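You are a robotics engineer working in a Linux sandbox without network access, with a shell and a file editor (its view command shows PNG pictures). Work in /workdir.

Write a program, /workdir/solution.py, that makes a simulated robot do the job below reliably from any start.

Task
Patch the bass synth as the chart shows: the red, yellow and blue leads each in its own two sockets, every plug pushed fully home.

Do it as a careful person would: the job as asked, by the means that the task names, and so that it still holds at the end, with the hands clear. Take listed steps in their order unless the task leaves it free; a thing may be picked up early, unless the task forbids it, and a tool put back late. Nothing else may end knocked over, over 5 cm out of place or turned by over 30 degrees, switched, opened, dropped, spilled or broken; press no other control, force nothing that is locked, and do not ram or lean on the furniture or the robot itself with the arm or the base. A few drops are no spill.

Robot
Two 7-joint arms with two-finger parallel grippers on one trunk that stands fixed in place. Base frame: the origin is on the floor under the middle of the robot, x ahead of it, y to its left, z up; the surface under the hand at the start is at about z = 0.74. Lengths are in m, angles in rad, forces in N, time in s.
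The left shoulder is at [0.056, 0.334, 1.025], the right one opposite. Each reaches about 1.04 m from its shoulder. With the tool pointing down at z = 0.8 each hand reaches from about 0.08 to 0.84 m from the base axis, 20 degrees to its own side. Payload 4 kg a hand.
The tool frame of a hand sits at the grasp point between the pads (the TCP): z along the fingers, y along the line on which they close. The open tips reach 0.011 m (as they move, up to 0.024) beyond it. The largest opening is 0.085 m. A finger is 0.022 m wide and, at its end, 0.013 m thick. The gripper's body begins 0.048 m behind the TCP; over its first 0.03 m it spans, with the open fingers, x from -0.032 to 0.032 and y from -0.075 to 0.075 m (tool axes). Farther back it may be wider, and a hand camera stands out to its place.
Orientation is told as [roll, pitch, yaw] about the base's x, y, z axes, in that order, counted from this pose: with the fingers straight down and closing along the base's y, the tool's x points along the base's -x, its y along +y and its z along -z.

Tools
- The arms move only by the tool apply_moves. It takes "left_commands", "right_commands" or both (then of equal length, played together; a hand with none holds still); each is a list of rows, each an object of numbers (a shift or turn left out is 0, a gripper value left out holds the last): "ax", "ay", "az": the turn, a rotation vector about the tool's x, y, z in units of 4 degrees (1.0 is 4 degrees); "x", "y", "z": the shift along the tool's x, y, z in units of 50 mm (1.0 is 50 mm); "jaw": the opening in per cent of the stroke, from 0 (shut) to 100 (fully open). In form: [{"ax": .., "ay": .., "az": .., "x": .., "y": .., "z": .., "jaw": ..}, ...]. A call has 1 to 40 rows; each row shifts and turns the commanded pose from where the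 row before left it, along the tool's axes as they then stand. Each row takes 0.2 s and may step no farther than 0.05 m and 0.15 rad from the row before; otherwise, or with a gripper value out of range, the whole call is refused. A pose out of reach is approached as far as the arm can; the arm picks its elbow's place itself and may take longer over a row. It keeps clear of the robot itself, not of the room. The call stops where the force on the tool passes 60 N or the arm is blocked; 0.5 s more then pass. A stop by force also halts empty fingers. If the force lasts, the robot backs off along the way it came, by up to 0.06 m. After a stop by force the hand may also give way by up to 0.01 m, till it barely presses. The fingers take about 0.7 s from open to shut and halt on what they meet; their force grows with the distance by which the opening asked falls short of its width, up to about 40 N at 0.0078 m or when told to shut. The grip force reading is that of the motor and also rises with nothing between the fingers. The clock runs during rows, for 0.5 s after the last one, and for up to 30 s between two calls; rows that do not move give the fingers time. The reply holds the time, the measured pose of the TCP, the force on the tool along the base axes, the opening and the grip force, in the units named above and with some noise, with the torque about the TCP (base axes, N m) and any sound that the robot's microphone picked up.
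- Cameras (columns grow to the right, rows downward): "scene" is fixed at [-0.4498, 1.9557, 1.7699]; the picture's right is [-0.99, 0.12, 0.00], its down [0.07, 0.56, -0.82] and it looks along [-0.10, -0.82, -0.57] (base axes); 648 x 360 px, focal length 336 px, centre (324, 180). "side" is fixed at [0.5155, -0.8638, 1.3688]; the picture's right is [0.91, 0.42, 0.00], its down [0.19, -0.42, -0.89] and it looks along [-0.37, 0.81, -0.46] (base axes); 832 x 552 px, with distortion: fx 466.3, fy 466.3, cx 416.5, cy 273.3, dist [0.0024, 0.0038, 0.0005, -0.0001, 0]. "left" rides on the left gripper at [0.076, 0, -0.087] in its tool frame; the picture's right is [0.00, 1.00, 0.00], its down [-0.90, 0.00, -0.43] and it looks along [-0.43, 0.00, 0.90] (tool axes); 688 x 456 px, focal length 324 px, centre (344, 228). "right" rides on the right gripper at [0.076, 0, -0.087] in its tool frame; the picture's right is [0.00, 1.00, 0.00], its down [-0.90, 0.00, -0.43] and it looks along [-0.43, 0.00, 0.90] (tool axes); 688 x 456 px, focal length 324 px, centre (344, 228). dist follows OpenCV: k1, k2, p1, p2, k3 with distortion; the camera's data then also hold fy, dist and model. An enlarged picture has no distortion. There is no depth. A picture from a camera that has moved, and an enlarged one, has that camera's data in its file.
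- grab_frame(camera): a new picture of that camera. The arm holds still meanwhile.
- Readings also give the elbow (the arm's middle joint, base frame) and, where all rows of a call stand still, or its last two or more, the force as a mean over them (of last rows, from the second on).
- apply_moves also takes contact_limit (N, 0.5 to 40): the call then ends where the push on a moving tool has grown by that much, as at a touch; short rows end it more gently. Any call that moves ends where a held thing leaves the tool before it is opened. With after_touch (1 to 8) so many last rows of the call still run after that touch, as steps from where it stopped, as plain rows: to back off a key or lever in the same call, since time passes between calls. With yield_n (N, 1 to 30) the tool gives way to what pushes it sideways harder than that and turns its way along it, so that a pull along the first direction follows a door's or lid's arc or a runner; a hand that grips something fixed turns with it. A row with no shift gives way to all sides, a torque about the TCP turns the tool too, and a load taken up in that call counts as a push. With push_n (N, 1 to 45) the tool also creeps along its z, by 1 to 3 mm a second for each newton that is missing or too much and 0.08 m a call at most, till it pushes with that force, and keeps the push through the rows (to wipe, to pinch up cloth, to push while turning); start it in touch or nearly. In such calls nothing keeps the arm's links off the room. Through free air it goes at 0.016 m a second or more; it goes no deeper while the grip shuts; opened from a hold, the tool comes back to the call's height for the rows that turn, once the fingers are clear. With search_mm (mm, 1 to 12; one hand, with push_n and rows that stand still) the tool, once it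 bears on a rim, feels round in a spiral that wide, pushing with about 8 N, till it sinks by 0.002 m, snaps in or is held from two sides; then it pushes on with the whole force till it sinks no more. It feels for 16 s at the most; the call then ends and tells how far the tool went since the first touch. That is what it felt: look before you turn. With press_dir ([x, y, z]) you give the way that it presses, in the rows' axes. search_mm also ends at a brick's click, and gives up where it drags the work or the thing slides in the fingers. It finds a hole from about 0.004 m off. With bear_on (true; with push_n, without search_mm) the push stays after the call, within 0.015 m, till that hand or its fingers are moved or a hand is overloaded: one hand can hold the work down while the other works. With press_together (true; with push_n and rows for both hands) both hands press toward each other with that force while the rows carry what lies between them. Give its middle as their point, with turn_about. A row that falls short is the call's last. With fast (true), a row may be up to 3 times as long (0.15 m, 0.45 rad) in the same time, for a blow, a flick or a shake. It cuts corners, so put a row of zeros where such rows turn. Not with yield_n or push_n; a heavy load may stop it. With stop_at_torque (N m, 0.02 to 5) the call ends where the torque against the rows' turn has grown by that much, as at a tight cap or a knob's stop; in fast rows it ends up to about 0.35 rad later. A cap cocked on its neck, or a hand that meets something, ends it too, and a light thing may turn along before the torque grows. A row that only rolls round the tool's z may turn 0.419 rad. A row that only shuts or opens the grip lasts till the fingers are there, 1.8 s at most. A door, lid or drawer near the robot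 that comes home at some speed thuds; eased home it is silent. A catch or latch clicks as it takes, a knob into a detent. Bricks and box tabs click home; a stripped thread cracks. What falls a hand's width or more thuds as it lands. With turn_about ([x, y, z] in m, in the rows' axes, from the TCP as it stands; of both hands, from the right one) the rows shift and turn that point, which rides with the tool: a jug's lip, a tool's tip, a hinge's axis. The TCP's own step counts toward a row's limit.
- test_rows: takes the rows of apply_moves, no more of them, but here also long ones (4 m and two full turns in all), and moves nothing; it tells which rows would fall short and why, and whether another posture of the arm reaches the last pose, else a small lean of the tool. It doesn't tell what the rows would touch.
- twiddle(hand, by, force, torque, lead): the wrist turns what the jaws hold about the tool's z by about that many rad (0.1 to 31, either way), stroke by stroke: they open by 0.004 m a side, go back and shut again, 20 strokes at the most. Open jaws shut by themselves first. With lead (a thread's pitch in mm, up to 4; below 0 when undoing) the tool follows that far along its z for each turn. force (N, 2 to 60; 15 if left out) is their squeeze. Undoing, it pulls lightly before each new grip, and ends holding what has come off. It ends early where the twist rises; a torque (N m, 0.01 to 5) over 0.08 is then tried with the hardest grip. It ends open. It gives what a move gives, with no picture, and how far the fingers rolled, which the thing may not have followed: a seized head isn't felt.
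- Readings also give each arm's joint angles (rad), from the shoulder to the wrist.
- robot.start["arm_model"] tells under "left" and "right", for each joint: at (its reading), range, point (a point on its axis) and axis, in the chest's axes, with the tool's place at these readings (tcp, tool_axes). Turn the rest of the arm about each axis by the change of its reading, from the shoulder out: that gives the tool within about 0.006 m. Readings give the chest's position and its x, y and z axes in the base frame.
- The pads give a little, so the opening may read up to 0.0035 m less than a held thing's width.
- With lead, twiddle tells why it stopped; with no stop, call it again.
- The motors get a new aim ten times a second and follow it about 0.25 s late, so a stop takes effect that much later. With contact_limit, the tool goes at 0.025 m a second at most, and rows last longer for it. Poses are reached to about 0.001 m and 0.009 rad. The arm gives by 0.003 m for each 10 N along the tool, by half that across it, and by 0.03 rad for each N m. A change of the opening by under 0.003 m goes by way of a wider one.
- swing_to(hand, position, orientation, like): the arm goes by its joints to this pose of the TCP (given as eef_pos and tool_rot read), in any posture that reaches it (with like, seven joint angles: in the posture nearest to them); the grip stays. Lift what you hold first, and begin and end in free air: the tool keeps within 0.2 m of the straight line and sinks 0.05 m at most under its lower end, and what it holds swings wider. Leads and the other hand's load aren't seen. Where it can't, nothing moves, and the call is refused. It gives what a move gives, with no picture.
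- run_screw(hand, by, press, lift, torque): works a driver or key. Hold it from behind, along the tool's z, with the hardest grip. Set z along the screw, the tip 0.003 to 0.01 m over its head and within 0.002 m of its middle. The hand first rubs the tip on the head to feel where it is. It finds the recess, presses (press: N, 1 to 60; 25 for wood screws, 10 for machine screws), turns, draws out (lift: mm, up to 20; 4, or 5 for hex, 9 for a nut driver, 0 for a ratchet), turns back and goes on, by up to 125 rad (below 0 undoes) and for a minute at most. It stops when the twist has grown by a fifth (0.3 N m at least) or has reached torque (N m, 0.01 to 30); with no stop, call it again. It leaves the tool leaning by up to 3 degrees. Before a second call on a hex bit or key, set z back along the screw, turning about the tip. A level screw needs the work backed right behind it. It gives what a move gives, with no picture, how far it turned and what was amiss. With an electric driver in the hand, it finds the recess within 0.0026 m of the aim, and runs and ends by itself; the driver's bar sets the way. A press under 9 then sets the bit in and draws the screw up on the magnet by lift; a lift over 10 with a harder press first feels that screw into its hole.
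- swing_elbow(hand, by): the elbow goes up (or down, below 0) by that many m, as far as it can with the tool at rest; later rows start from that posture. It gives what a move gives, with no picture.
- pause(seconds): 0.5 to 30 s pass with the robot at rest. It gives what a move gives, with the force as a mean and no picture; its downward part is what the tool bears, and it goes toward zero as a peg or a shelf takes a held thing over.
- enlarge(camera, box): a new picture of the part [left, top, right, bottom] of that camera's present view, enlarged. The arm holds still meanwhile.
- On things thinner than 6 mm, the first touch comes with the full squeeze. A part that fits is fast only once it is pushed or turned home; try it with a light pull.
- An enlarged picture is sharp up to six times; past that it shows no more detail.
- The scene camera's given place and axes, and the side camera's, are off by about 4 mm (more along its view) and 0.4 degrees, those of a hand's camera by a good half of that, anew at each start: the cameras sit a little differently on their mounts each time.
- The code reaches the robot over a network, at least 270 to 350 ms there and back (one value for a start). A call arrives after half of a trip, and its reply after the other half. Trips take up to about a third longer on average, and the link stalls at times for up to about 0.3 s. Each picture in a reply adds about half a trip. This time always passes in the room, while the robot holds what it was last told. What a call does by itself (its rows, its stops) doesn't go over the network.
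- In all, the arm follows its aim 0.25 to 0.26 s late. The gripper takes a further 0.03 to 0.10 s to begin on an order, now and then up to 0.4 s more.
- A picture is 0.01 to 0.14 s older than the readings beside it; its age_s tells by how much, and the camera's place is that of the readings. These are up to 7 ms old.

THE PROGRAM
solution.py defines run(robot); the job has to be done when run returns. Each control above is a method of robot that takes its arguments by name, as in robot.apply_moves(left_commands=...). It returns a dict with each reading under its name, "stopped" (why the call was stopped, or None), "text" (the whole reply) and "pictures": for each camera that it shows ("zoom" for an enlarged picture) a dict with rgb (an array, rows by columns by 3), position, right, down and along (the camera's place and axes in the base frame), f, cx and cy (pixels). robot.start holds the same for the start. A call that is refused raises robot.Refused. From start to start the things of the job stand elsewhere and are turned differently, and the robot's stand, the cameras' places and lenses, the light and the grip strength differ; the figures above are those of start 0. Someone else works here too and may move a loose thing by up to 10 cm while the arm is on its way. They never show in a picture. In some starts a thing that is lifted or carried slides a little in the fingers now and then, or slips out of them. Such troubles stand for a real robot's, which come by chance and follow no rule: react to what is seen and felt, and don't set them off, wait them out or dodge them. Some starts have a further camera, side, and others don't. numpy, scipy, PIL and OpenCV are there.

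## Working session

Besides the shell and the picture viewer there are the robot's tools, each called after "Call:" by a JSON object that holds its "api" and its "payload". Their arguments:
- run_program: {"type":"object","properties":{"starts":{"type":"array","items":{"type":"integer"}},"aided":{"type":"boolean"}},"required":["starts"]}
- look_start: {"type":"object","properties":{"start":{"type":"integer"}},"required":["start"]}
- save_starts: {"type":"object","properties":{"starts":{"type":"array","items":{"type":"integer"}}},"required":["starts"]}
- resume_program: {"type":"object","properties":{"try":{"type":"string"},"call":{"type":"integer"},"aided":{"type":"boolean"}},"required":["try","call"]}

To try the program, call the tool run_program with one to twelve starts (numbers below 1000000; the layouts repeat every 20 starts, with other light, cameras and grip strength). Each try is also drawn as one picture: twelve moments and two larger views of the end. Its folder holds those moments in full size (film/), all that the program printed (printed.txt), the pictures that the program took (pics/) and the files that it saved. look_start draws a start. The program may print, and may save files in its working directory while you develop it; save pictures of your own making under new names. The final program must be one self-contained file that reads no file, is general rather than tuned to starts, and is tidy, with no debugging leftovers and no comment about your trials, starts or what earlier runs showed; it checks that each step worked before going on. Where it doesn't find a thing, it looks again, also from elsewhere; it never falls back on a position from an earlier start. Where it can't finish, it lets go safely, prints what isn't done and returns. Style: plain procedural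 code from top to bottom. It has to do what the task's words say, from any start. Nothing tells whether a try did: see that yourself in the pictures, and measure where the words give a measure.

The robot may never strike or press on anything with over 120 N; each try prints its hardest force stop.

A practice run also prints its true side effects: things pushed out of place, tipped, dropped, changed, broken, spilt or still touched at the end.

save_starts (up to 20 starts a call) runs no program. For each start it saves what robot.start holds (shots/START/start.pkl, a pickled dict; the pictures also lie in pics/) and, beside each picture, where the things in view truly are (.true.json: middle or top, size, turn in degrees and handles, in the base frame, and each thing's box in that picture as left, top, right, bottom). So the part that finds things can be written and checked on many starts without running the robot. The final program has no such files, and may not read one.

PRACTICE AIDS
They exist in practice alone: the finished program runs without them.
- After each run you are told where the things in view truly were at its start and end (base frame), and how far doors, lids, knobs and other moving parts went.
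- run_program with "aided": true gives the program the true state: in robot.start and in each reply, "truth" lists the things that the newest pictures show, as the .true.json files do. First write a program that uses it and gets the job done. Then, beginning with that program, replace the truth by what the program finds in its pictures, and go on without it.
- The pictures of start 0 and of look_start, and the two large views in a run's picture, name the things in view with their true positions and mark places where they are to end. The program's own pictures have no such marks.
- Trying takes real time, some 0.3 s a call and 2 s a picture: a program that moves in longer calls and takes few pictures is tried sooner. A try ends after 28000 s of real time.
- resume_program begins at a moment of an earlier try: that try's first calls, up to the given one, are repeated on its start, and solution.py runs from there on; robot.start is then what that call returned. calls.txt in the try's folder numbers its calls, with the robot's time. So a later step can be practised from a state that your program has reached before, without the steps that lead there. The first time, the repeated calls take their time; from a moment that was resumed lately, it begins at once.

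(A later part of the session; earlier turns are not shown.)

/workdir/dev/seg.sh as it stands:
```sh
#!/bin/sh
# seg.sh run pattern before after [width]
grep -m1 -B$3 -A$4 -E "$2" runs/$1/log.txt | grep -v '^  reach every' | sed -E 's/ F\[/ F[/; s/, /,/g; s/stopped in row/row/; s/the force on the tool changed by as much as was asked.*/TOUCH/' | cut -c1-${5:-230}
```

Call:
{"api": "run_program", "payload": {"starts": [44,45,40,41,48,46,49,50,51], "aided": true}}

```text
start 44: the program ran to its end; ended at 1857 s after 860 calls; force stops 0; side effects: none; picture: runs/028_start44/film.png
truly, at the start (base frame, m): patch lead middle [0.364, 0.142, 0.743]; patch plug middle [0.394, 0.316, 0.747], turned -10.0 degrees; patch plug middle [0.333, -0.031, 0.747], turned -10.0 degrees; patch lead middle [0.371, -0.035, 0.743]; patch plug middle [0.382, 0.141, 0.747], turned -4.0 degrees; patch plug middle [0.359, -0.21, 0.747], turned -4.0 degrees; patch lead middle [0.442, 0.008, 0.743]; patch plug middle [0.447, 0.184, 0.747], turned -2.0 degrees; patch plug middle [0.437, -0.168, 0.747], turned -2.0 degrees; diffuser block middle [0.556, -0.375, 0.78], turned -93.0 degrees; diffuser block middle [0.484, -0.377, 0.78], turned -92.0 degrees; diffuser block middle [0.412, -0.376, 0.78], turned -92.0 degrees; diffuser block middle [0.628, -0.38, 0.78], turned -94.0 degrees; bass synth tone knob middle [0.537, 0.134, 0.805], turned to 200.0 degrees (shut 0.0, open 300.0); diffuser block middle [0.34, -0.377, 0.78], turned -86.0 degrees; bass synth decay knob middle [0.532, 0.072, 0.805], turned to 120.0 degrees (shut 0.0, open 300.0)
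truly, at the end (base frame, m): patch lead middle [0.364, 0.142, 0.743]; patch plug middle [0.394, 0.316, 0.747], turned -10.0 degrees; patch plug middle [0.333, -0.031, 0.747], turned -10.0 degrees; patch lead middle [0.536, -0.075, 0.866]; patch plug middle [0.54, -0.176, 0.778], turned 40.0 degrees; patch plug middle [0.514, -0.036, 0.807], turned 61.0 degrees; patch lead middle [0.538, -0.046, 0.895]; patch plug middle [0.606, -0.043, 0.807], turned 107.0 degrees; patch plug middle [0.51, -0.077, 0.807], turned 61.0 degrees; diffuser block middle [0.412, -0.376, 0.78], turned -92.0 degrees; diffuser block middle [0.484, -0.377, 0.78], turned -92.0 degrees; diffuser block middle [0.34, -0.377, 0.78], turned -86.0 degrees; diffuser block middle [0.556, -0.375, 0.78], turned -93.0 degrees; diffuser block middle [0.412, -0.456, 0.755], turned -90.0 degrees; diffuser block middle [0.484, -0.46, 0.755], turned -93.0 degrees; diffuser block middle [0.34, -0.458, 0.755], turned -91.0 degrees
truly, parts that move: bass synth tone knob turns from 0 (shut) to 300 (open) degrees: 200 at the start, 200 to 200 on the way, 200 at the end; bass synth decay knob turns from 0 (shut) to 300 (open) degrees: 120 at the start, 120 to 120 on the way, 120 at the end; bass synth tune knob turns from 0 (shut) to 300 (open) degrees: 150 at the start, 150 to 150 on the way, 150 at the end; bass synth rate knob turns from 0 (shut) to 300 (open) degrees: 90 at the start, 90 to 90 on the way, 90 at the end
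yellow lead: the yellow plug could not be taken
Not done: the red lead, the yellow lead

start 45: the program ran to its end; ended at 880 s after 401 calls; force stops 0; side effects: none; picture: runs/028_start45/film.png
truly, at the start (base frame, m): patch lead middle [0.36, -0.071, 0.743]; patch plug middle [0.358, 0.105, 0.747], turned 1.0 degrees; patch plug middle [0.363, -0.247, 0.747], turned 1.0 degrees; patch lead middle [0.503, 0.055, 0.743]; patch plug middle [0.496, 0.231, 0.747], turned 2.0 degrees; patch plug middle [0.51, -0.121, 0.747], turned 2.0 degrees; patch lead middle [0.448, 0.015, 0.743]; patch plug middle [0.446, 0.191, 0.747], turned 1.0 degrees; patch plug middle [0.451, -0.161, 0.747], turned 1.0 degrees; bass synth tone knob middle [0.584, 0.109, 0.805], turned to 200.0 degrees (shut 0.0, open 300.0); bass synth decay knob middle [0.583, 0.047, 0.805], turned to 120.0 degrees (shut 0.0, open 300.0); bass synth tune knob middle [0.646, 0.107, 0.805], turned to 150.0 degrees (shut 0.0, open 300.0); bass synth rate knob middle [0.645, 0.045, 0.805], turned to 90.0 degrees (shut 0.0, open 300.0); diffuser block middle [0.484, -0.427, 0.78], turned -92.0 degrees; diffuser block middle [0.412, -0.426, 0.78], turned -92.0 degrees; bass synth middle [0.621, -0.02, 0.769], turned -91.0 degrees
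truly, at the end (base frame, m): patch lead middle [0.584, -0.04, 0.905]; patch plug middle [0.618, -0.022, 0.807], turned 91.0 degrees; patch plug middle [0.572, -0.021, 0.807], turned -6.0 degrees; patch lead middle [0.602, -0.101, 0.907]; patch plug middle [0.572, -0.062, 0.807], turned 101.0 degrees; patch plug middle [0.616, -0.145, 0.807], turned 71.0 degrees; patch lead middle [0.642, -0.113, 0.876]; patch plug middle [0.664, -0.064, 0.807], turned -155.0 degrees; patch plug middle [0.571, -0.103, 0.807], turned -29.0 degrees; diffuser block middle [0.412, -0.426, 0.78], turned -92.0 degrees; diffuser block middle [0.484, -0.427, 0.78], turned -92.0 degrees; diffuser block middle [0.34, -0.427, 0.78], turned -86.0 degrees; diffuser block middle [0.556, -0.425, 0.78], turned -93.0 degrees; demo tin middle [0.445, 0.44, 0.748], turned -90.0 degrees; harmonica box middle [0.36, 0.44, 0.751], turned -93.0 degrees; diffuser block middle [0.412, -0.505, 0.755], turned -90.0 degrees
truly, parts that move: bass synth tone knob turns from 0 (shut) to 300 (open) degrees: 200 at the start, 200 to 200 on the way, 200 at the end; bass synth decay knob turns from 0 (shut) to 300 (open) degrees: 120 at the start, 120 to 120 on the way, 120 at the end; bass synth tune knob turns from 0 (shut) to 300 (open) degrees: 150 at the start, 150 to 150 on the way, 150 at the end; bass synth rate knob turns from 0 (shut) to 300 (open) degrees: 90 at the start, 90 to 90 on the way, 90 at the end
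All three leads are patched.

start 40: the program ran to its end; ended at 1112 s after 455 calls; force stops 0; side effects: none; picture: runs/028_start40/film.png
truly, at the start (base frame, m): patch lead middle [0.293, 0.153, 0.743]; patch plug middle [0.258, 0.326, 0.747], turned 11.0 degrees; patch plug middle [0.328, -0.019, 0.747], turned 11.0 degrees; patch lead middle [0.349, 0.017, 0.743]; patch plug middle [0.329, 0.192, 0.747], turned 7.0 degrees; patch plug middle [0.369, -0.158, 0.747], turned 7.0 degrees; patch lead middle [0.413, 0.15, 0.743]; patch plug middle [0.439, 0.324, 0.747], turned -9.0 degrees; patch plug middle [0.386, -0.024, 0.747], turned -9.0 degrees; diffuser block middle [0.506, -0.325, 0.78], turned -93.0 degrees; bass synth tone knob middle [0.477, 0.177, 0.805], turned to 200.0 degrees (shut 0.0, open 300.0); diffuser block middle [0.578, -0.33, 0.78], turned -94.0 degrees; bass synth tune knob middle [0.539, 0.179, 0.805], turned to 150.0 degrees (shut 0.0, open 300.0); diffuser block middle [0.434, -0.327, 0.78], turned -92.0 degrees; bass synth decay knob middle [0.479, 0.115, 0.805], turned to 120.0 degrees (shut 0.0, open 300.0); diffuser block middle [0.362, -0.326, 0.78], turned -92.0 degrees
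truly, at the end (base frame, m): patch lead middle [0.492, 0.024, 0.903]; patch plug middle [0.518, 0.048, 0.807], turned 95.0 degrees; patch plug middle [0.471, 0.047, 0.807], turned -6.0 degrees; patch lead middle [0.529, -0.03, 0.893]; patch plug middle [0.473, 0.006, 0.807], turned 174.0 degrees; patch plug middle [0.521, -0.075, 0.807], turned 25.0 degrees; patch lead middle [0.514, 0.015, 0.862]; patch plug middle [0.474, -0.035, 0.807], turned 56.0 degrees; patch plug middle [0.565, 0.008, 0.807], turned 145.0 degrees; diffuser block middle [0.434, -0.327, 0.78], turned -92.0 degrees; diffuser block middle [0.362, -0.326, 0.78], turned -92.0 degrees; diffuser block middle [0.506, -0.325, 0.78], turned -93.0 degrees; diffuser block middle [0.434, -0.41, 0.755], turned -93.0 degrees; diffuser block middle [0.29, -0.327, 0.78], turned -86.0 degrees; diffuser block middle [0.362, -0.406, 0.755], turned -90.0 degrees; bass synth tone knob middle [0.477, 0.177, 0.805], turned to 200.0 degrees (shut 0.0, open 300.0)
truly, parts that move: bass synth tone knob turns from 0 (shut) to 300 (open) degrees: 200 at the start, 200 to 200 on the way, 200 at the end; bass synth tune knob turns from 0 (shut) to 300 (open) degrees: 150 at the start, 150 to 150 on the way, 150 at the end; bass synth decay knob turns from 0 (shut) to 300 (open) degrees: 120 at the start, 120 to 120 on the way, 120 at the end; bass synth rate knob turns from 0 (shut) to 300 (open) degrees: 90 at the start, 90 to 90 on the way, 90 at the end
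All three leads are patched.

start 41: the program ran to its end; ended at 1829 s after 850 calls; force stops 0; side effects: none; picture: runs/028_start41/film.png
truly, at the start (base frame, m): patch lead middle [0.278, -0.031, 0.743]; patch plug middle [0.268, 0.145, 0.747], turned 3.0 degrees; patch plug middle [0.289, -0.206, 0.747], turned 3.0 degrees; patch lead middle [0.33, 0.001, 0.743]; patch plug middle [0.332, 0.177, 0.747], turned -1.0 degrees; patch plug middle [0.329, -0.175, 0.747], turned -1.0 degrees; patch lead middle [0.41, -0.031, 0.743]; patch plug middle [0.418, 0.145, 0.747], turned -3.0 degrees; patch plug middle [0.402, -0.207, 0.747], turned -3.0 degrees; bass synth tone knob middle [0.529, 0.167, 0.805], turned to 200.0 degrees (shut 0.0, open 300.0); bass synth decay knob middle [0.519, 0.106, 0.805], turned to 120.0 degrees (shut 0.0, open 300.0); bass synth tune knob middle [0.59, 0.157, 0.805], turned to 150.0 degrees (shut 0.0, open 300.0); bass synth rate knob middle [0.58, 0.096, 0.805], turned to 90.0 degrees (shut 0.0, open 300.0); diffuser block middle [0.506, -0.375, 0.78], turned -93.0 degrees; diffuser block middle [0.434, -0.377, 0.78], turned -92.0 degrees; bass synth middle [0.548, 0.034, 0.769], turned -99.0 degrees
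truly, at the end (base frame, m): patch lead middle [0.514, 0.01, 0.903]; patch plug middle [0.545, 0.033, 0.807], turned 114.0 degrees; patch plug middle [0.5, 0.04, 0.807], turned -78.0 degrees; patch lead middle [0.517, -0.042, 0.906]; patch plug middle [0.493, -0.001, 0.807], turned 95.0 degrees; patch plug middle [0.526, -0.089, 0.807], turned 64.0 degrees; patch lead middle [0.412, -0.031, 0.743]; patch plug middle [0.419, 0.145, 0.747], turned -2.0 degrees; patch plug middle [0.405, -0.206, 0.747], turned 177.0 degrees; diffuser block middle [0.434, -0.377, 0.78], turned -92.0 degrees; diffuser block middle [0.362, -0.376, 0.78], turned -92.0 degrees; diffuser block middle [0.506, -0.375, 0.78], turned -93.0 degrees; diffuser block middle [0.29, -0.377, 0.78], turned -86.0 degrees; diffuser block middle [0.434, -0.46, 0.755], turned -93.0 degrees; diffuser block middle [0.578, -0.38, 0.78], turned -94.0 degrees; diffuser block middle [0.362, -0.456, 0.755], turned -90.0 degrees
truly, parts that move: bass synth tone knob turns from 0 (shut) to 300 (open) degrees: 200 at the start, 200 to 200 on the way, 200 at the end; bass synth decay knob turns from 0 (shut) to 300 (open) degrees: 120 at the start, 120 to 120 on the way, 120 at the end; bass synth tune knob turns from 0 (shut) to 300 (open) degrees: 150 at the start, 150 to 150 on the way, 150 at the end; bass synth rate knob turns from 0 (shut) to 300 (open) degrees: 90 at the start, 90 to 90 on the way, 90 at the end
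blue lead: the blue plug is out of reach
blue lead: the blue plug is out of reach
blue lead: no blue plug can be reached
blue lead: the blue plug is out of reach
blue lead: the blue plug is out of reach
blue lead: no blue plug can be reached
blue lead: the blue plug is out of reach
blue lead: the blue plug is out of reach
blue lead: the blue plug could not be taken
blue lead: no blue plug can be reached
blue lead: the blue plug is out of reach
blue lead: the blue plug is out of reach
blue lead: no blue plug can be reached
blue lead: the blue plug is out of reach
blue lead: the blue plug is out of reach
blue lead: no blue plug can be reached
blue lead: the blue plug is out of reach
blue lead: the blue plug is out of reach
blue lead: no blue plug can be reached
blue lead: the blue plug is out of reach
blue lead: the blue plug is out of reach
blue lead: no blue plug can be reached
blue lead: the blue plug is out of reach
blue lead: the blue plug is out of reach
blue lead: no blue plug can be reached
blue lead: the blue plug is out of reach
blue lead: the blue plug is out of reach
blue lead: no blue plug can be reached
blue lead: the blue plug is out of reach
blue lead: the blue plug is out of reach
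Not done: the blue lead

start 48: the program ran to its end; ended at 1854 s after 824 calls; force stops 0; side effects: none; picture: runs/028_start48/film.png
truly, at the start (base frame, m): patch lead middle [0.294, 0.021, 0.743]; patch plug middle [0.282, 0.196, 0.747], turned 4.0 degrees; patch plug middle [0.306, -0.155, 0.747], turned 4.0 degrees; patch lead middle [0.359, -0.036, 0.743]; patch plug middle [0.353, 0.14, 0.747], turned 2.0 degrees; patch plug middle [0.365, -0.211, 0.747], turned 2.0 degrees; patch lead middle [0.427, 0.021, 0.743]; patch plug middle [0.426, 0.197, 0.747], turned 0.0 degrees; patch plug middle [0.427, -0.155, 0.747], turned 0.0 degrees; bass synth tone knob middle [0.49, 0.129, 0.805], turned to 200.0 degrees (shut 0.0, open 300.0); bass synth tune knob middle [0.552, 0.132, 0.805], turned to 150.0 degrees (shut 0.0, open 300.0); bass synth decay knob middle [0.493, 0.067, 0.805], turned to 120.0 degrees (shut 0.0, open 300.0); bass synth rate knob middle [0.555, 0.07, 0.805], turned to 90.0 degrees (shut 0.0, open 300.0); diffuser block middle [0.434, -0.377, 0.78], turned -92.0 degrees; diffuser block middle [0.506, -0.375, 0.78], turned -93.0 degrees; diffuser block middle [0.362, -0.376, 0.78], turned -92.0 degrees
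truly, at the end (base frame, m): patch lead middle [0.51, -0.01, 0.909]; patch plug middle [0.534, 0.001, 0.807], turned 96.0 degrees; patch plug middle [0.488, -0.002, 0.807], turned 7.0 degrees; patch lead middle [0.522, -0.09, 0.906]; patch plug middle [0.49, -0.042, 0.807], turned 94.0 degrees; patch plug middle [0.54, -0.122, 0.807], turned 65.0 degrees; patch lead middle [0.427, 0.021, 0.743]; patch plug middle [0.426, 0.197, 0.747], turned 0.0 degrees; patch plug middle [0.427, -0.155, 0.747], turned 0.0 degrees; diffuser block middle [0.434, -0.377, 0.78], turned -92.0 degrees; diffuser block middle [0.362, -0.376, 0.78], turned -92.0 degrees; diffuser block middle [0.506, -0.375, 0.78], turned -93.0 degrees; diffuser block middle [0.29, -0.377, 0.78], turned -86.0 degrees; diffuser block middle [0.434, -0.46, 0.755], turned -93.0 degrees; diffuser block middle [0.578, -0.38, 0.78], turned -94.0 degrees; diffuser block middle [0.362, -0.456, 0.755], turned -90.0 degrees
truly, parts that move: bass synth tone knob turns from 0 (shut) to 300 (open) degrees: 200 at the start, 200 to 200 on the way, 200 at the end; bass synth tune knob turns from 0 (shut) to 300 (open) degrees: 150 at the start, 150 to 150 on the way, 150 at the end; bass synth decay knob turns from 0 (shut) to 300 (open) degrees: 120 at the start, 120 to 120 on the way, 120 at the end; bass synth rate knob turns from 0 (shut) to 300 (open) degrees: 90 at the start, 90 to 90 on the way, 90 at the end
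blue lead: no blue plug can be reached
blue lead: no blue plug can be reached
blue lead: no blue plug can be reached
blue lead: the blue plug could not be taken
blue lead: the blue plug is out of reach
blue lead: no blue plug can be reached
blue lead: the blue plug is out of reach
blue lead: no blue plug can be reached
blue lead: the blue plug is out of reach
blue lead: no blue plug can be reached
blue lead: the blue plug is out of reach
blue lead: no blue plug can be reached
blue lead: the blue plug is out of reach
blue lead: no blue plug can be reached
blue lead: the blue plug is out of reach
yellow lead: the yellow plug could not be taken
yellow lead: the yellow plug could not be taken
yellow lead: the yellow plug could not be taken
yellow lead: the yellow plug could not be taken
yellow lead: the yellow plug could not be taken
yellow lead: no yellow plug can be reached
blue lead: the blue plug is out of reach
blue lead: the blue plug could not be taken
blue lead: no blue plug can be reached
blue lead: no blue plug can be reached
Not done: the blue lead

start 46: the program ran to its end; ended at 939 s after 421 calls; force stops 0; side effects: none; picture: runs/028_start46/film.png
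truly, at the start (base frame, m): patch lead middle [0.333, -0.035, 0.743]; patch plug middle [0.344, 0.141, 0.747], turned -3.0 degrees; patch plug middle [0.323, -0.21, 0.747], turned -3.0 degrees; patch lead middle [0.405, -0.062, 0.743]; patch plug middle [0.413, 0.113, 0.747], turned -3.0 degrees; patch plug middle [0.397, -0.238, 0.747], turned -3.0 degrees; patch lead middle [0.476, 0.001, 0.743]; patch plug middle [0.475, 0.177, 0.747], turned 0.0 degrees; patch plug middle [0.477, -0.174, 0.747], turned 0.0 degrees; bass synth tone knob middle [0.548, 0.112, 0.805], turned to 200.0 degrees (shut 0.0, open 300.0); bass synth decay knob middle [0.551, 0.05, 0.805], turned to 120.0 degrees (shut 0.0, open 300.0); bass synth tune knob middle [0.61, 0.115, 0.805], turned to 150.0 degrees (shut 0.0, open 300.0); bass synth rate knob middle [0.612, 0.053, 0.805], turned to 90.0 degrees (shut 0.0, open 300.0); bass synth middle [0.593, -0.014, 0.769], turned -88.0 degrees; diffuser block middle [0.484, -0.427, 0.78], turned -92.0 degrees; diffuser block middle [0.412, -0.426, 0.78], turned -92.0 degrees
truly, at the end (base frame, m): patch lead middle [0.573, -0.025, 0.909]; patch plug middle [0.59, -0.016, 0.807], turned 76.0 degrees; patch plug middle [0.544, -0.018, 0.807], turned 9.0 degrees; patch lead middle [0.593, -0.106, 0.901]; patch plug middle [0.546, -0.059, 0.807], turned -140.0 degrees; patch plug middle [0.596, -0.139, 0.807], turned -21.0 degrees; patch lead middle [0.603, -0.102, 0.897]; patch plug middle [0.638, -0.055, 0.807], turned -154.0 degrees; patch plug middle [0.548, -0.1, 0.807], turned -30.0 degrees; diffuser block middle [0.412, -0.426, 0.78], turned -92.0 degrees; diffuser block middle [0.484, -0.427, 0.78], turned -92.0 degrees; diffuser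 block middle [0.34, -0.427, 0.78], turned -86.0 degrees; diffuser block middle [0.556, -0.425, 0.78], turned -93.0 degrees; demo tin middle [0.445, 0.44, 0.748], turned -90.0 degrees; harmonica box middle [0.36, 0.44, 0.751], turned -93.0 degrees; diffuser block middle [0.412, -0.505, 0.755], turned -90.0 degrees
truly, parts that move: bass synth tone knob turns from 0 (shut) to 300 (open) degrees: 200 at the start, 200 to 200 on the way, 200 at the end; bass synth decay knob turns from 0 (shut) to 300 (open) degrees: 120 at the start, 120 to 120 on the way, 120 at the end; bass synth tune knob turns from 0 (shut) to 300 (open) degrees: 150 at the start, 150 to 150 on the way, 150 at the end; bass synth rate knob turns from 0 (shut) to 300 (open) degrees: 90 at the start, 90 to 90 on the way, 90 at the end
yellow lead: a plug has slipped out of the fingers
All three leads are patched.

start 49: the program ran to its end; ended at 1072 s after 467 calls; force stops 0; side effects: none; picture: runs/028_start49/film.png
truly, at the start (base frame, m): patch lead middle [0.371, 0.039, 0.743]; patch plug middle [0.384, 0.215, 0.747], turned -4.0 degrees; patch plug middle [0.357, -0.136, 0.747], turned -4.0 degrees; patch lead middle [0.398, -0.063, 0.743]; patch plug middle [0.418, 0.112, 0.747], turned -7.0 degrees; patch plug middle [0.378, -0.238, 0.747], turned -7.0 degrees; patch lead middle [0.492, 0.078, 0.743]; patch plug middle [0.532, 0.25, 0.747], turned -13.0 degrees; patch plug middle [0.453, -0.093, 0.747], turned -13.0 degrees; bass synth tone knob middle [0.593, 0.127, 0.805], turned to 200.0 degrees (shut 0.0, open 300.0); bass synth decay knob middle [0.582, 0.066, 0.805], turned to 120.0 degrees (shut 0.0, open 300.0); bass synth tune knob middle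 [0.654, 0.116, 0.805], turned to 150.0 degrees (shut 0.0, open 300.0); bass synth rate knob middle [0.643, 0.055, 0.805], turned to 90.0 degrees (shut 0.0, open 300.0); bass synth middle [0.609, -0.006, 0.769], turned -101.0 degrees; diffuser block middle [0.484, -0.427, 0.78], turned -92.0 degrees; diffuser block middle [0.556, -0.425, 0.78], turned -93.0 degrees
truly, at the end (base frame, m): patch lead middle [0.568, -0.022, 0.902]; patch plug middle [0.606, -0.007, 0.807], turned 89.0 degrees; patch plug middle [0.56, 0.001, 0.807], turned -55.0 degrees; patch lead middle [0.581, -0.075, 0.904]; patch plug middle [0.553, -0.039, 0.807], turned 78.0 degrees; patch plug middle [0.583, -0.128, 0.807], turned 77.0 degrees; patch lead middle [0.589, -0.074, 0.908]; patch plug middle [0.643, -0.056, 0.807], turned 103.0 degrees; patch plug middle [0.545, -0.079, 0.807], turned 63.0 degrees; diffuser block middle [0.412, -0.426, 0.78], turned -92.0 degrees; diffuser block middle [0.484, -0.427, 0.78], turned -92.0 degrees; diffuser block middle [0.34, -0.427, 0.78], turned -86.0 degrees; diffuser block middle [0.556, -0.425, 0.78], turned -93.0 degrees; demo tin middle [0.445, 0.44, 0.748], turned -90.0 degrees; harmonica box middle [0.36, 0.44, 0.751], turned -93.0 degrees; diffuser block middle [0.412, -0.506, 0.755], turned -90.0 degrees
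truly, parts that move: bass synth tone knob turns from 0 (shut) to 300 (open) degrees: 200 at the start, 200 to 200 on the way, 200 at the end; bass synth decay knob turns from 0 (shut) to 300 (open) degrees: 120 at the start, 120 to 120 on the way, 120 at the end; bass synth tune knob turns from 0 (shut) to 300 (open) degrees: 150 at the start, 150 to 150 on the way, 150 at the end; bass synth rate knob turns from 0 (shut) to 300 (open) degrees: 90 at the start, 90 to 90 on the way, 90 at the end
blue lead: a plug has slipped out of the fingers
yellow lead: a plug has slipped out of the fingers
red lead: a plug has slipped out of the fingers
All three leads are patched.

start 50: the program ran to its end; ended at 1942 s after 863 calls; force stops 0; side effects: none; picture: runs/028_start50/film.png
truly, at the start (base frame, m): patch lead middle [0.388, 0.09, 0.743]; patch plug middle [0.416, 0.264, 0.747], turned -9.0 degrees; patch plug middle [0.359, -0.084, 0.747], turned -9.0 degrees; patch lead middle [0.451, -0.01, 0.743]; patch plug middle [0.461, 0.166, 0.747], turned -4.0 degrees; patch plug middle [0.44, -0.185, 0.747], turned -4.0 degrees; patch lead middle [0.487, 0.004, 0.743]; patch plug middle [0.5, 0.179, 0.747], turned -4.0 degrees; patch plug middle [0.474, -0.172, 0.747], turned -4.0 degrees; bass synth tone knob middle [0.591, 0.164, 0.805], turned to 200.0 degrees (shut 0.0, open 300.0); bass synth decay knob middle [0.599, 0.102, 0.805], turned to 120.0 degrees (shut 0.0, open 300.0); bass synth tune knob middle [0.653, 0.172, 0.805], turned to 150.0 degrees (shut 0.0, open 300.0); bass synth rate knob middle [0.661, 0.11, 0.805], turned to 90.0 degrees (shut 0.0, open 300.0); diffuser block middle [0.534, -0.377, 0.78], turned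 -92.0 degrees; diffuser block middle [0.462, -0.376, 0.78], turned -92.0 degrees; bass synth middle [0.647, 0.042, 0.769], turned -83.0 degrees
truly, at the end (base frame, m): patch lead middle [0.449, 0.006, 0.749]; patch plug middle [0.425, -0.142, 0.747], turned 126.0 degrees; patch plug middle [0.452, 0.123, 0.747], turned -67.0 degrees; patch lead middle [0.641, -0.054, 0.905]; patch plug middle [0.604, -0.007, 0.807], turned 102.0 degrees; patch plug middle [0.661, -0.082, 0.807], turned 53.0 degrees; patch lead middle [0.644, -0.038, 0.901]; patch plug middle [0.696, 0.005, 0.807], turned 93.0 degrees; patch plug middle [0.61, -0.048, 0.807], turned -11.0 degrees; diffuser block middle [0.39, -0.377, 0.78], turned -86.0 degrees; diffuser block middle [0.462, -0.376, 0.78], turned -92.0 degrees; diffuser block middle [0.534, -0.377, 0.78], turned -92.0 degrees; diffuser block middle [0.39, -0.457, 0.755], turned -91.0 degrees; diffuser block middle [0.462, -0.455, 0.755], turned -90.0 degrees; harmonica box middle [0.41, 0.49, 0.751], turned -93.0 degrees; diffuser block middle [0.606, -0.375, 0.78], turned -93.0 degrees
truly, parts that move: bass synth tone knob turns from 0 (shut) to 300 (open) degrees: 200 at the start, 200 to 200 on the way, 200 at the end; bass synth decay knob turns from 0 (shut) to 300 (open) degrees: 120 at the start, 120 to 120 on the way, 120 at the end; bass synth tune knob turns from 0 (shut) to 300 (open) degrees: 150 at the start, 150 to 150 on the way, 150 at the end; bass synth rate knob turns from 0 (shut) to 300 (open) degrees: 90 at the start, 90 to 90 on the way, 90 at the end
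blue lead: a plug has slipped out of the fingers
yellow lead: the yellow plug has slid in the fingers
Not done: the red lead

start 51: the program ran to its end; ended at 1030 s after 454 calls; force stops 0; side effects: none; picture: runs/028_start51/film.png
truly, at the start (base frame, m): patch lead middle [0.302, 0.051, 0.743]; patch plug middle [0.322, 0.226, 0.747], turned -7.0 degrees; patch plug middle [0.282, -0.124, 0.747], turned -7.0 degrees; patch lead middle [0.365, -0.039, 0.743]; patch plug middle [0.371, -0.215, 0.747], turned 2.0 degrees; patch lead middle [0.42, -0.025, 0.743]; patch plug middle [0.401, 0.15, 0.747], turned 6.0 degrees; patch plug middle [0.438, -0.2, 0.747], turned 6.0 degrees; bass synth tone knob middle [0.541, 0.115, 0.805], turned to 200.0 degrees (shut 0.0, open 300.0); bass synth decay knob middle [0.534, 0.054, 0.805], turned to 120.0 degrees (shut 0.0, open 300.0); bass synth tune knob middle [0.603, 0.108, 0.805], turned to 150.0 degrees (shut 0.0, open 300.0); bass synth rate knob middle [0.596, 0.047, 0.805], turned to 90.0 degrees (shut 0.0, open 300.0); bass synth middle [0.566, -0.016, 0.769], turned -97.0 degrees; diffuser block middle [0.506, -0.375, 0.78], turned -93.0 degrees; diffuser block middle [0.434, -0.377, 0.78], turned -92.0 degrees; diffuser block middle [0.578, -0.38, 0.78], turned -94.0 degrees
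truly, at the end (base frame, m): patch lead middle [0.533, -0.036, 0.905]; patch plug middle [0.563, -0.018, 0.807], turned 125.0 degrees; patch plug middle [0.517, -0.013, 0.807], turned -20.0 degrees; patch lead middle [0.54, -0.092, 0.906]; patch plug middle [0.512, -0.053, 0.807], turned 58.0 degrees; patch plug middle [0.548, -0.14, 0.807], turned 108.0 degrees; patch lead middle [0.551, -0.092, 0.906]; patch plug middle [0.604, -0.064, 0.807], turned 101.0 degrees; patch plug middle [0.508, -0.094, 0.807], turned 63.0 degrees; diffuser block middle [0.434, -0.377, 0.78], turned -92.0 degrees; diffuser block middle [0.362, -0.376, 0.78], turned -92.0 degrees; diffuser block middle [0.506, -0.375, 0.78], turned -93.0 degrees; diffuser block middle [0.29, -0.377, 0.78], turned -86.0 degrees; diffuser block middle [0.434, -0.46, 0.755], turned -93.0 degrees; diffuser block middle [0.578, -0.38, 0.78], turned -94.0 degrees; diffuser block middle [0.362, -0.456, 0.755], turned -90.0 degrees
truly, parts that move: bass synth tone knob turns from 0 (shut) to 300 (open) degrees: 200 at the start, 200 to 200 on the way, 200 at the end; bass synth decay knob turns from 0 (shut) to 300 (open) degrees: 120 at the start, 120 to 120 on the way, 120 at the end; bass synth tune knob turns from 0 (shut) to 300 (open) degrees: 150 at the start, 150 to 150 on the way, 150 at the end; bass synth rate knob turns from 0 (shut) to 300 (open) degrees: 90 at the start, 90 to 90 on the way, 90 at the end
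blue lead: a plug has slipped out of the fingers
yellow lead: the yellow plug could not be taken
All three leads are patched.
```

```bash
cd /workdir; for r in 44 50; do echo ==== $r; grep -E '^==|SETBACK|INJECT|FIT grip|heard' runs/028_start$r/log.txt | grep -A60 -m1 'INJECT.*ang' | sed -E 's/, /,/g' | cut -c1-220 | head -42; done
```

```text
==== 44
INJECT yellow ang-55
== step #175 t=367 yellow held (left,right) unfit () seated (1,10) doubtful ()
 FIT grip 0.860 [[0.3855,-0.0883,0.941],[-0.0009,0.0061,-1.0]] d [1.3,0.2,0.6] deg 0.462 TRUE err [1.5,-0.3,1.0] tilt 0.356 0 theta 56.716 slid 1.116 g 19.858 y 1.260
== step #181 t=397 yellow held (right) unfit () seated (1,10) doubtful ()
== step #207 t=441 yellow held (right,left) unfit () seated (1,10) doubtful ()
 FIT grip 0.851 [[0.3863,-0.0882,0.9416],[0.0114,-0.0363,-0.9993]] d [0.0,0.8,-1.0] deg 2.373 TRUE err [1.4,0.3,1.7] tilt 2.181 2 theta 59.088 slid 0.664 g 20.797 y 1.292
== step #213 t=466 yellow held (right) unfit () seated (1,10) doubtful ()
== step #234 t=496 yellow held (right,left) unfit () seated (1,10) doubtful ()
 FIT grip 0.842 [[0.3858,-0.0888,0.9413],[-0.0006,-0.0408,-0.9992]] d [-0.5,0.0,-0.8] deg 0.206 TRUE err [0.8,-0.3,0.3] tilt 2.341 2 theta 59.236 slid -0.104 g 20.820 y 0.813
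== step #240 t=521 yellow held (right) unfit () seated (1,10) doubtful ()
== step #261 t=554 yellow held (right,left) unfit () seated (1,10) doubtful ()
 FIT grip 0.816 [[0.3853,-0.0855,0.938],[-0.0021,-0.0163,-0.9999]] d [0.0,1.4,-1.8] deg 1.293 TRUE err [1.2,0.3,1.0] tilt 0.942 1 theta 57.944 slid -1.048 g 22.453 y 0.850
== step #267 t=579 yellow held (right) unfit () seated (1,10) doubtful ()
== step #288 t=613 yellow held (right,left) unfit () seated (1,10) doubtful ()
 FIT grip 0.821 [[0.3854,-0.0872,0.9385],[0.0015,-0.0235,-0.9997]] d [0.2,0.5,-0.3] deg 0.245 TRUE err [1.4,0.5,0.5] tilt 1.348 1 theta 58.183 slid -1.082 g 23.010 y 1.066
== step #294 t=638 yellow held (right) unfit () seated (1,10) doubtful ()
== step #315 t=671 yellow held (right,left) unfit () seated (1,10) doubtful ()
 FIT grip 0.821 [[0.3862,-0.0886,0.9386],[0.0065,-0.0288,-0.9996]] d [0.3,-0.2,-0.2] deg 0.136 TRUE err [1.3,0.0,0.6] tilt 1.694 2 theta 58.318 slid -1.407 g 22.784 y 1.388
== step #321 t=696 yellow held (right) unfit () seated (1,10) doubtful ()
== step #342 t=729 yellow held (right,left) unfit () seated (1,10) doubtful ()
 FIT grip 0.856 [[0.3846,-0.0875,0.9387],[-0.0015,-0.0606,-0.9982]] d [-0.4,0.0,-0.1] deg 1.772 TRUE err [0.6,0.7,0.7] tilt 3.476 4 theta 60.083 slid -1.491 g 22.894 y 1.025
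== step #348 t=755 yellow held (right) unfit () seated (1,10) doubtful ()
== step #369 t=788 yellow held (right,left) unfit () seated (1,10) doubtful ()
 FIT grip 0.826 [[0.3857,-0.0888,0.9383],[-0.0049,-0.0577,-0.9983]] d [-0.1,-0.1,0.0] deg 0.179 TRUE err [0.6,0.5,0.3] tilt 3.318 3 theta 60.203 slid -1.562 g 22.733 y 0.960
== step #375 t=813 yellow held (right) unfit () seated (1,10) doubtful ()
== step #396 t=846 yellow held (right,left) unfit () seated (1,10) doubtful ()
 FIT grip 0.814 [[0.3858,-0.0848,0.9374],[-0.0003,-0.0369,-0.9993]] d [0.0,0.3,-0.3] deg 1.432 TRUE err [0.8,0.7,0.4] tilt 2.115 2 theta 58.780 slid -1.687 g 23.023 y 0.949
== step #402 t=871 yellow held (right) unfit () seated (1,10) doubtful ()
== step #423 t=906 yellow held (right,left) unfit () seated (1,10) doubtful ()
 FIT grip 0.800 [[0.3849,-0.0877,0.9372],[0.0003,-0.0368,-0.9993]] d [0.1,-0.3,0.0] deg 0.115 TRUE err [0.9,-0.2,0.2] tilt 2.109 2 theta 58.889 slid -1.858 g 22.692 y 1.037
== step #429 t=931 yellow held (right) unfit () seated (1,10) doubtful ()
== step #450 t=965 yellow held (right,left) unfit () seated (1,10) doubtful ()
 FIT grip 0.832 [[0.3844,-0.0859,0.9379],[-0.0023,-0.0369,-0.9993]] d [0.4,0.1,-0.2] deg 0.147 TRUE err [1.3,0.6,-0.1] tilt 2.116 2 theta 59.009 slid -1.948 g 22.863 y 1.396
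== step #456 t=990 yellow held (right) unfit () seated (1,10) doubtful ()
== step #486 t=1042 yellow held (right,left) unfit () seated (1,10) doubtful ()
 FIT grip 0.848 [[0.3846,-0.0853,0.9389],[0.0017,-0.0431,-0.9991]] d [-0.6,0.0,0.3] deg 0.240 TRUE err [0.7,0.1,-0.1] tilt 2.470 2 theta 59.249 slid -1.643 g 22.879 y 0.750
== step #492 t=1067 yellow held (right) unfit () seated (1,10) doubtful ()
== step #513 t=1101 yellow held (right,left) unfit () seated (1,10) doubtful ()
 FIT grip 0.770 [[0.3852,-0.0868,0.9361],[0.0051,-0.0076,-1.0]] d [0.4,0.2,-0.8] deg 1.690 TRUE err [1.3,0.1,1.1] tilt 0.524 1 theta 57.559 slid -2.335 g 23.117 y 1.110
== step #519 t=1126 yellow held (right) unfit () seated (1,10) doubtful ()
== step #540 t=1161 yellow held (right,left) unfit () seated (1,10) doubtful ()
 FIT grip 0.809 [[0.3852,-0.0861,0.9389],[-0.0019,-0.0144,-0.9999]] d [0.0,0.1,-0.2] deg 0.164 TRUE err [1.2,-0.2,0.9] tilt 0.833 1 theta 57.721 slid -2.483 g 23.251 y 1.148
==== 50
INJECT red ang-55
== step #399 t=864 red held (left,right) unfit () seated (1,10,9,7) doubtful ()
 FIT grip 0.955 [[0.4599,-0.0903,0.9418],[0.0074,-0.0122,-0.9999]] d [-0.9,-0.1,-0.1] deg 0.291 TRUE err [-1.0,-0.5,-0.2] tilt 0.819 1 theta 57.714 slid -0.899 g 19.424 y -0.861
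== step #405 t=887 red held (right) unfit () seated (1,10,9,7) doubtful ()
== step #431 t=930 red held (right,left) unfit () seated (1,10,9,7) doubtful ()
 FIT grip 0.955 [[0.4591,-0.0904,0.9412],[0.011,-0.0191,-0.9998]] d [0.0,-0.4,-0.2] deg 0.262 TRUE err [-0.8,-0.6,0.2] tilt 1.260 1 theta 57.873 slid -1.385 g 18.953 y -0.854
== step #437 t=950 red held (right) unfit () seated (1,10,9,7) doubtful ()
== step #458 t=988 red held (right,left) unfit () seated (1,10,9,7) doubtful ()
 FIT grip 0.967 [[0.4595,-0.0891,0.9407],[0.0109,-0.0156,-0.9998]] d [0.2,0.1,0.2] deg 0.156 TRUE err [-0.3,-0.3,-0.3] tilt 1.088 1 theta 58.019 slid -1.116 g 19.096 y -0.614
== step #464 t=1008 red held (right) unfit () seated (1,10,9,7) doubtful ()
== step #485 t=1047 red held (right,left) unfit () seated (1,10,9,7) doubtful ()
 FIT grip 0.951 [[0.4601,-0.0889,0.94],[0.015,-0.0165,-0.9998]] d [-0.2,0.2,0.0] deg 0.062 TRUE err [-0.7,-0.1,-0.0] tilt 1.277 1 theta 57.960 slid -0.968 g 19.348 y -0.860
== step #491 t=1066 red held (right) unfit () seated (1,10,9,7) doubtful ()
== step #512 t=1106 red held (right,left) unfit () seated (1,10,9,7) doubtful ()
 FIT grip 0.963 [[0.4587,-0.0888,0.9398],[0.0116,-0.0151,-0.9998]] d [0.0,-0.1,-0.3] deg 0.177 TRUE err [-1.1,-0.0,-0.2] tilt 1.092 1 theta 58.107 slid -1.310 g 19.255 y -0.840
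== step #518 t=1125 red held (right) unfit () seated (1,10,9,7) doubtful ()
== step #539 t=1165 red held (right,left) unfit () seated (1,10,9,7) doubtful ()
 FIT grip 0.960 [[0.4603,-0.0895,0.9385],[0.0108,-0.0227,-0.9997]] d [0.3,-0.1,0.2] deg 0.086 TRUE err [-0.5,-0.8,-0.5] tilt 1.437 1 theta 58.192 slid -1.150 g 19.139 y -0.533
== step #545 t=1185 red held (right) unfit () seated (1,10,9,7) doubtful ()
== step #566 t=1223 red held (right,left) unfit () seated (1,10,9,7) doubtful ()
 FIT grip 0.944 [[0.4597,-0.0911,0.9398],[0.0082,-0.0255,-0.9996]] d [0.0,-0.3,-0.1] deg 0.060 TRUE err [-0.1,-0.5,-0.1] tilt 1.533 1 theta 58.183 slid -1.452 g 18.777 y -0.517
== step #572 t=1243 red held (right) unfit () seated (1,10,9,7) doubtful ()
== step #593 t=1282 red held (right,left) unfit () seated (1,10,9,7) doubtful ()
 FIT grip 0.947 [[0.4594,-0.0916,0.9415],[0.0051,-0.0229,-0.9997]] d [0.2,0.6,-0.1] deg 0.028 TRUE err [-0.5,-0.9,0.5] tilt 1.343 1 theta 58.205 slid -1.200 g 19.478 y -0.365
== step #599 t=1302 red held (right) unfit () seated (1,10,9,7) doubtful ()
== step #620 t=1341 red held (right,left) unfit () seated (1,10,9,7) doubtful ()
 FIT grip 0.946 [[0.4611,-0.0904,0.9407],[0.0114,-0.0227,-0.9997]] d [-0.4,-0.1,0.2] deg 0.114 TRUE err [-0.8,-0.7,-0.3] tilt 1.454 1 theta 58.311 slid -1.127 g 19.317 y -0.750
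== step #626 t=1361 red held (right) unfit () seated (1,10,9,7) doubtful ()
== step #647 t=1399 red held (right,left) unfit () seated (1,10,9,7) doubtful ()
 FIT grip 0.951 [[0.4593,-0.0902,0.9415],[0.0107,-0.0292,-0.9995]] d [0.2,0.2,0.0] deg 0.049 TRUE err [-0.6,-0.6,-0.5] tilt 1.779 2 theta 58.337 slid -0.944 g 19.608 y -0.561
== step #653 t=1419 red held (right) unfit () seated (1,10,9,7) doubtful ()
== step #674 t=1457 red held (right,left) unfit () seated (1,10,9,7) doubtful ()
 FIT grip 0.953 [[0.4599,-0.0902,0.9401],[0.0093,-0.0296,-0.9995]] d [-0.2,-0.3,-0.1] deg 0.084 TRUE err [0.0,-0.6,0.1] tilt 1.778 2 theta 58.419 slid -1.203 g 19.257 y -0.794
== step #680 t=1478 red held (right) unfit () seated (1,10,9,7) doubtful ()
== step #701 t=1516 red held (right,left) unfit () seated (1,10,9,7) doubtful ()
 FIT grip 0.964 [[0.4613,-0.0883,0.9416],[0.0063,-0.0253,-0.9997]] d [0.1,0.8,0.3] deg 0.057 TRUE err [-0.6,-0.7,-0.3] tilt 1.497 1 theta 58.460 slid -0.341 g 20.226 y -0.715
== step #707 t=1536 red held (right) unfit () seated (1,10,9,7) doubtful ()
== step #728 t=1575 red held (right,left) unfit () seated (1,10,9,7) doubtful ()
 FIT grip 0.949 [[0.4594,-0.0902,0.9427],[0.0031,-0.0238,-0.9997]] d [0.1,-0.3,0.0] deg 0.051 TRUE err [-0.5,-0.5,-0.3] tilt 1.377 1 theta 58.491 slid -0.541 g 19.896 y -0.659
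== step #734 t=1595 red held (right) unfit () seated (1,10,9,7) doubtful ()
== step #755 t=1634 red held (right,left) unfit () seated (1,10,9,7) doubtful ()
 FIT grip 0.946 [[0.4581,-0.0885,0.9396],[0.0018,-0.0218,-0.9998]] d [0.0,-0.5,-0.3] deg 0.053 TRUE err [-0.9,-0.7,-0.4] tilt 1.252 1 theta 58.544 slid -1.153 g 19.337 y -0.684
```

```bash
cd /workdir; sh dev/seg.sh 028_start50 '== step #399' 0 62 240
```

```text
== step #399 t=864 red held (left,right) unfit () seated (1,10,9,7) doubtful ()
~870.3 #400 travel<glide<glide L [0.461,0.1053,0.9517] F[-0.1,-1.2,0.9] o0.013 q[-0.7,0.9,-1.0,2.0,-0.5,0.6,1.9] e1.30 R [0.4608,-0.1066,0.9533] F[0.8,1.4,-0.6] o0.0129 q[-0.8,1.1,-1.3,1.9,0.1,0.6,1.4] e1.24 
[v074 right measure_grip]
 FIT grip 0.955 [[0.4599,-0.0903,0.9418],[0.0074,-0.0122,-0.9999]] d [-0.9,-0.1,-0.1] deg 0.291 TRUE err [-1.0,-0.5,-0.2] tilt 0.819 1 theta 57.714 slid -0.899 g 19.424 y -0.861
~880.6 #402 travel<give_up_grip<next_step R [0.4602,-0.1286,1.1543] F[-0.6,1.3,-2.1] o0.0129 q[-0.3,0.4,-1.1,1.2,0.2,1.6,0.9] e1.41 L [0.4605,0.0487,1.0262] F[-1.2,-1.0,1.4] o0.013 q[-0.7,0.7,-1.1,1.9,-0.6,0.7,1.7] e1.35 
~881.9 #403 set_jaw<let_go<give_up_grip L [0.461,0.0488,1.0259] F[-0.1,0.3,-0.2] o0.0238 q[-0.7,0.7,-1.1,1.9,-0.5,0.7,1.7] e1.35 
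~884.5 #404 shift<let_go<give_up_grip L [0.4602,0.0813,1.0475] F[0.3,0.0,-0.1] o0.0238 q[-0.8,0.7,-1.1,1.8,-0.5,0.8,1.7] e1.36 
~886.6 #405 travel<glide<glide L [0.4598,0.1663,1.1027] F[0.1,0.2,-0.8] o0.0238 q[-1.0,0.6,-1.1,1.7,-0.5,1.1,1.7] e1.38 
== step #405 t=887 red held (right) unfit () seated (1,10,9,7) doubtful ()
~887.9 #406 travel<glide<glide R [0.4616,-0.1301,1.1562] F[0.4,-0.2,-1.2] o0.0129 q[-0.3,0.5,-1.1,1.2,0.2,1.6,0.9] e1.41 
~894.9 #408 set_jaw<take<hand_over L [0.4596,0.1662,1.1029] F[0.1,0.9,0.3] o0.0238 q[-1.0,0.6,-1.1,1.7,-0.5,1.1,1.7] e1.38 
~898.1 #410 travel<glide<glide L [0.4085,0.1266,0.9555] F[-0.3,0.5,-1.2] o0.0238 q[-0.9,0.8,-1.1,2.1,-0.5,0.6,2.0] e1.32 
[v075 left sight_plug]
~900.8 #412 travel<glide<glide L [0.5107,0.1256,0.9543] F[0.7,-0.5,-0.1] o0.0238 q[-0.7,0.9,-1.0,1.8,-0.4,0.8,1.9] e1.29 
[v076 left sight_plug]
 FIT sight None
~906.7 #415 travel<glide<glide L [0.5113,0.0426,0.9421] F[0.0,-0.8,0.0] o0.0238 q[-0.5,0.9,-1.0,1.8,-0.5,0.6,1.8] e1.29 
[v077 left sight_plug]
~912.2 #417 travel<glide<glide L [0.4115,0.0387,0.9387] F[-0.4,0.2,-0.9] o0.0238 q[-0.7,0.9,-1.2,2.1,-0.6,0.3,1.9] e1.29 
[v078 left sight_plug]
 FIT sight 0.994 [[0.4661,-0.0531,0.9348],[0.0155,0.9939,-0.109]] d [5.5,73.2,38.1] deg 83.743 TRUE err [0.3,-0.2,1.3] tilt 83.743 83
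~915.7 #420 travel<glide<glide L [0.419,0.0982,1.0245] F[-0.3,0.4,0.0] o0.0238 q[-0.7,0.4,-1.0,1.9,-0.5,0.9,1.6] e1.41 
[v079 left sight_plug]
~918.2 #422 travel<glide<glide L [0.5172,0.0952,1.0218] F[0.8,-0.1,0.6] o0.0238 q[-0.5,0.6,-0.9,1.6,-0.3,1.0,1.5] e1.37 
[v080 left sight_plug]
 FIT sight 1.000 [[0.466,-0.0531,0.9348],[0.0118,0.9957,-0.0914]] d [-0.1,0.0,0.0] deg 1.035 TRUE err [0.1,-0.2,1.6] tilt 84.755 83
~921.4 #425 travel<glide<glide L [0.4664,0.0292,1.0339] F[-0.6,0.6,-0.1] o0.0238 q[-0.4,0.5,-0.9,1.7,-0.4,0.8,1.4] e1.40 
~923.0 #426 travel<glide<glide L [0.4663,-0.014,0.9808] F[-0.7,-0.3,0.7] o0.0238 q[-0.2,0.6,-0.8,1.7,-0.3,0.7,1.3] e1.38 
[v081 left close_on]
 FIT last look 1.000 [[0.4661,-0.0538,0.9338],[0.0118,0.9961,-0.0877]] d [0.1,-0.7,-1.0] deg 0.212 TRUE err [0.2,-0.8,0.7] tilt 84.967 83
~925.0 #428 travel<glide<glide L [0.4668,-0.0219,0.9722] F[-0.1,-0.4,-0.2] o0.0238 q[-0.2,0.6,-0.8,1.7,-0.3,0.6,1.3] e1.38 
~926.9 #429 shift<close_on<take L [0.4665,-0.0351,0.9567] F[0.4,-1.1,-0.2] o0.0238 q[-0.1,0.6,-0.8,1.7,-0.3,0.6,1.3] e1.36 
~928.7 #430 shift<close_on<take L [0.4653,-0.0401,0.9486] F[0.2,0.0,0.5] o0.0238 q[-0.1,0.7,-0.8,1.8,-0.3,0.6,1.3] e1.36 
  short [0.9671,-0.9288,-0.0427]
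~930.2 #431 set_jaw<close_on<take L [0.4663,-0.0402,0.9488] F[0.1,-0.1,0.1] o0.013 q[-0.1,0.7,-0.8,1.8,-0.3,0.6,1.3] e1.36 
== step #431 t=930 red held (right,left) unfit () seated (1,10,9,7) doubtful ()
~933.9 #432 travel<glide<glide R [0.4599,-0.1062,0.953] F[-0.5,-0.2,0.0] o0.0129 q[-0.8,1.0,-1.3,2.0,0.0,0.6,1.4] e1.24 L [0.4605,0.1048,0.9511] F[1.1,0.4,-0.1] o0.013 q[-0.8,0.9,-1.1,2.0,-0.3,0.6,1.8] e1.29 
[v082 right measure_grip]
 FIT grip 0.955 [[0.4591,-0.0904,0.9412],[0.011,-0.0191,-0.9998]] d [0.0,-0.4,-0.2] deg 0.262 TRUE err [-0.8,-0.6,0.2] tilt 1.260 1 theta 57.873 slid -1.385 g 18.953 y -0.854
~944.2 #434 travel<give_up_grip<next_step R [0.4591,-0.132,1.1558] F[0.0,0.0,0.0] o0.0129 q[-0.4,0.4,-1.1,1.2,0.2,1.6,0.9] e1.41 L [0.4589,0.034,0.9659] F[0.8,-0.1,-0.5] o0.013 q[-0.6,0.9,-1.2,2.0,-0.4,0.5,1.7] e1.30 
~945.5 #435 set_jaw<let_go<give_up_grip L [0.4588,0.0341,0.9659] F[-0.3,0.3,0.1] o0.0236 q[-0.6,0.9,-1.2,2.0,-0.4,0.5,1.7] e1.30 
~948.2 #436 shift<let_go<give_up_grip L [0.4595,0.0655,0.9866] F[0.4,-0.5,-0.5] o0.0236 q[-0.7,0.8,-1.2,1.9,-0.4,0.6,1.7] e1.31 
~950.2 #437 travel<glide<glide L [0.4607,0.1519,1.0411] F[-0.5,0.4,-0.8] o0.0236 q[-0.9,0.8,-1.2,1.8,-0.4,0.9,1.7] e1.34 
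== step #437 t=950 red held (right) unfit () seated (1,10,9,7) doubtful ()
~951.5 #438 travel<glide<glide R [0.4588,-0.1299,1.1547] F[0.4,-0.6,-0.2] o0.0129 q[-0.3,0.4,-1.1,1.2,0.2,1.6,0.9] e1.41 
~958.4 #440 set_jaw<take<hand_over L [0.4607,0.1515,1.0409] F[-0.2,-0.4,-0.6] o0.0236 q[-0.9,0.8,-1.2,1.8,-0.4,0.9,1.7] e1.33 
~961.3 #442 travel<glide<glide L [0.5067,0.1259,0.9548] F[-0.4,0.3,-0.4] o0.0236 q[-0.8,0.9,-1.1,1.8,-0.3,0.7,1.7] e1.27 
[v083 left sight_plug]
~963.8 #444 travel<glide<glide L [0.4051,0.1243,0.9536] F[-0.6,1.1,0.7] o0.0236 q[-0.9,0.9,-1.2,2.1,-0.4,0.5,1.8] e1.29 
[v084 left sight_plug]
 FIT sight 1.000 [[0.4629,-0.0561,0.9337],[0.2104,0.9059,-0.3675]] d [5.9,-14.3,24.9] deg 68.440 TRUE err [0.6,-0.4,0.9] tilt 68.440 68
~966.7 #447 travel<glide<glide L [0.4533,0.1173,0.9768] F[-0.3,0.1,-0.1] o0.0236 q[-0.7,0.9,-1.1,1.8,-0.2,0.9,1.8] e1.28 
[v085 left sight_plug]
~972.1 #449 travel<glide<glide L [0.5456,0.0975,0.9806] F[0.1,-0.3,1.1] o0.0236 q[-0.5,1.0,-1.0,1.4,-0.2,1.1,1.7] e1.25 
[v086 left sight_plug]
 FIT sight 1.000 [[0.4632,-0.0549,0.9344],[0.2158,0.9061,-0.3639]] d [0.4,1.2,0.7] deg 0.369 TRUE err [1.1,0.9,1.7] tilt 68.658 68
```

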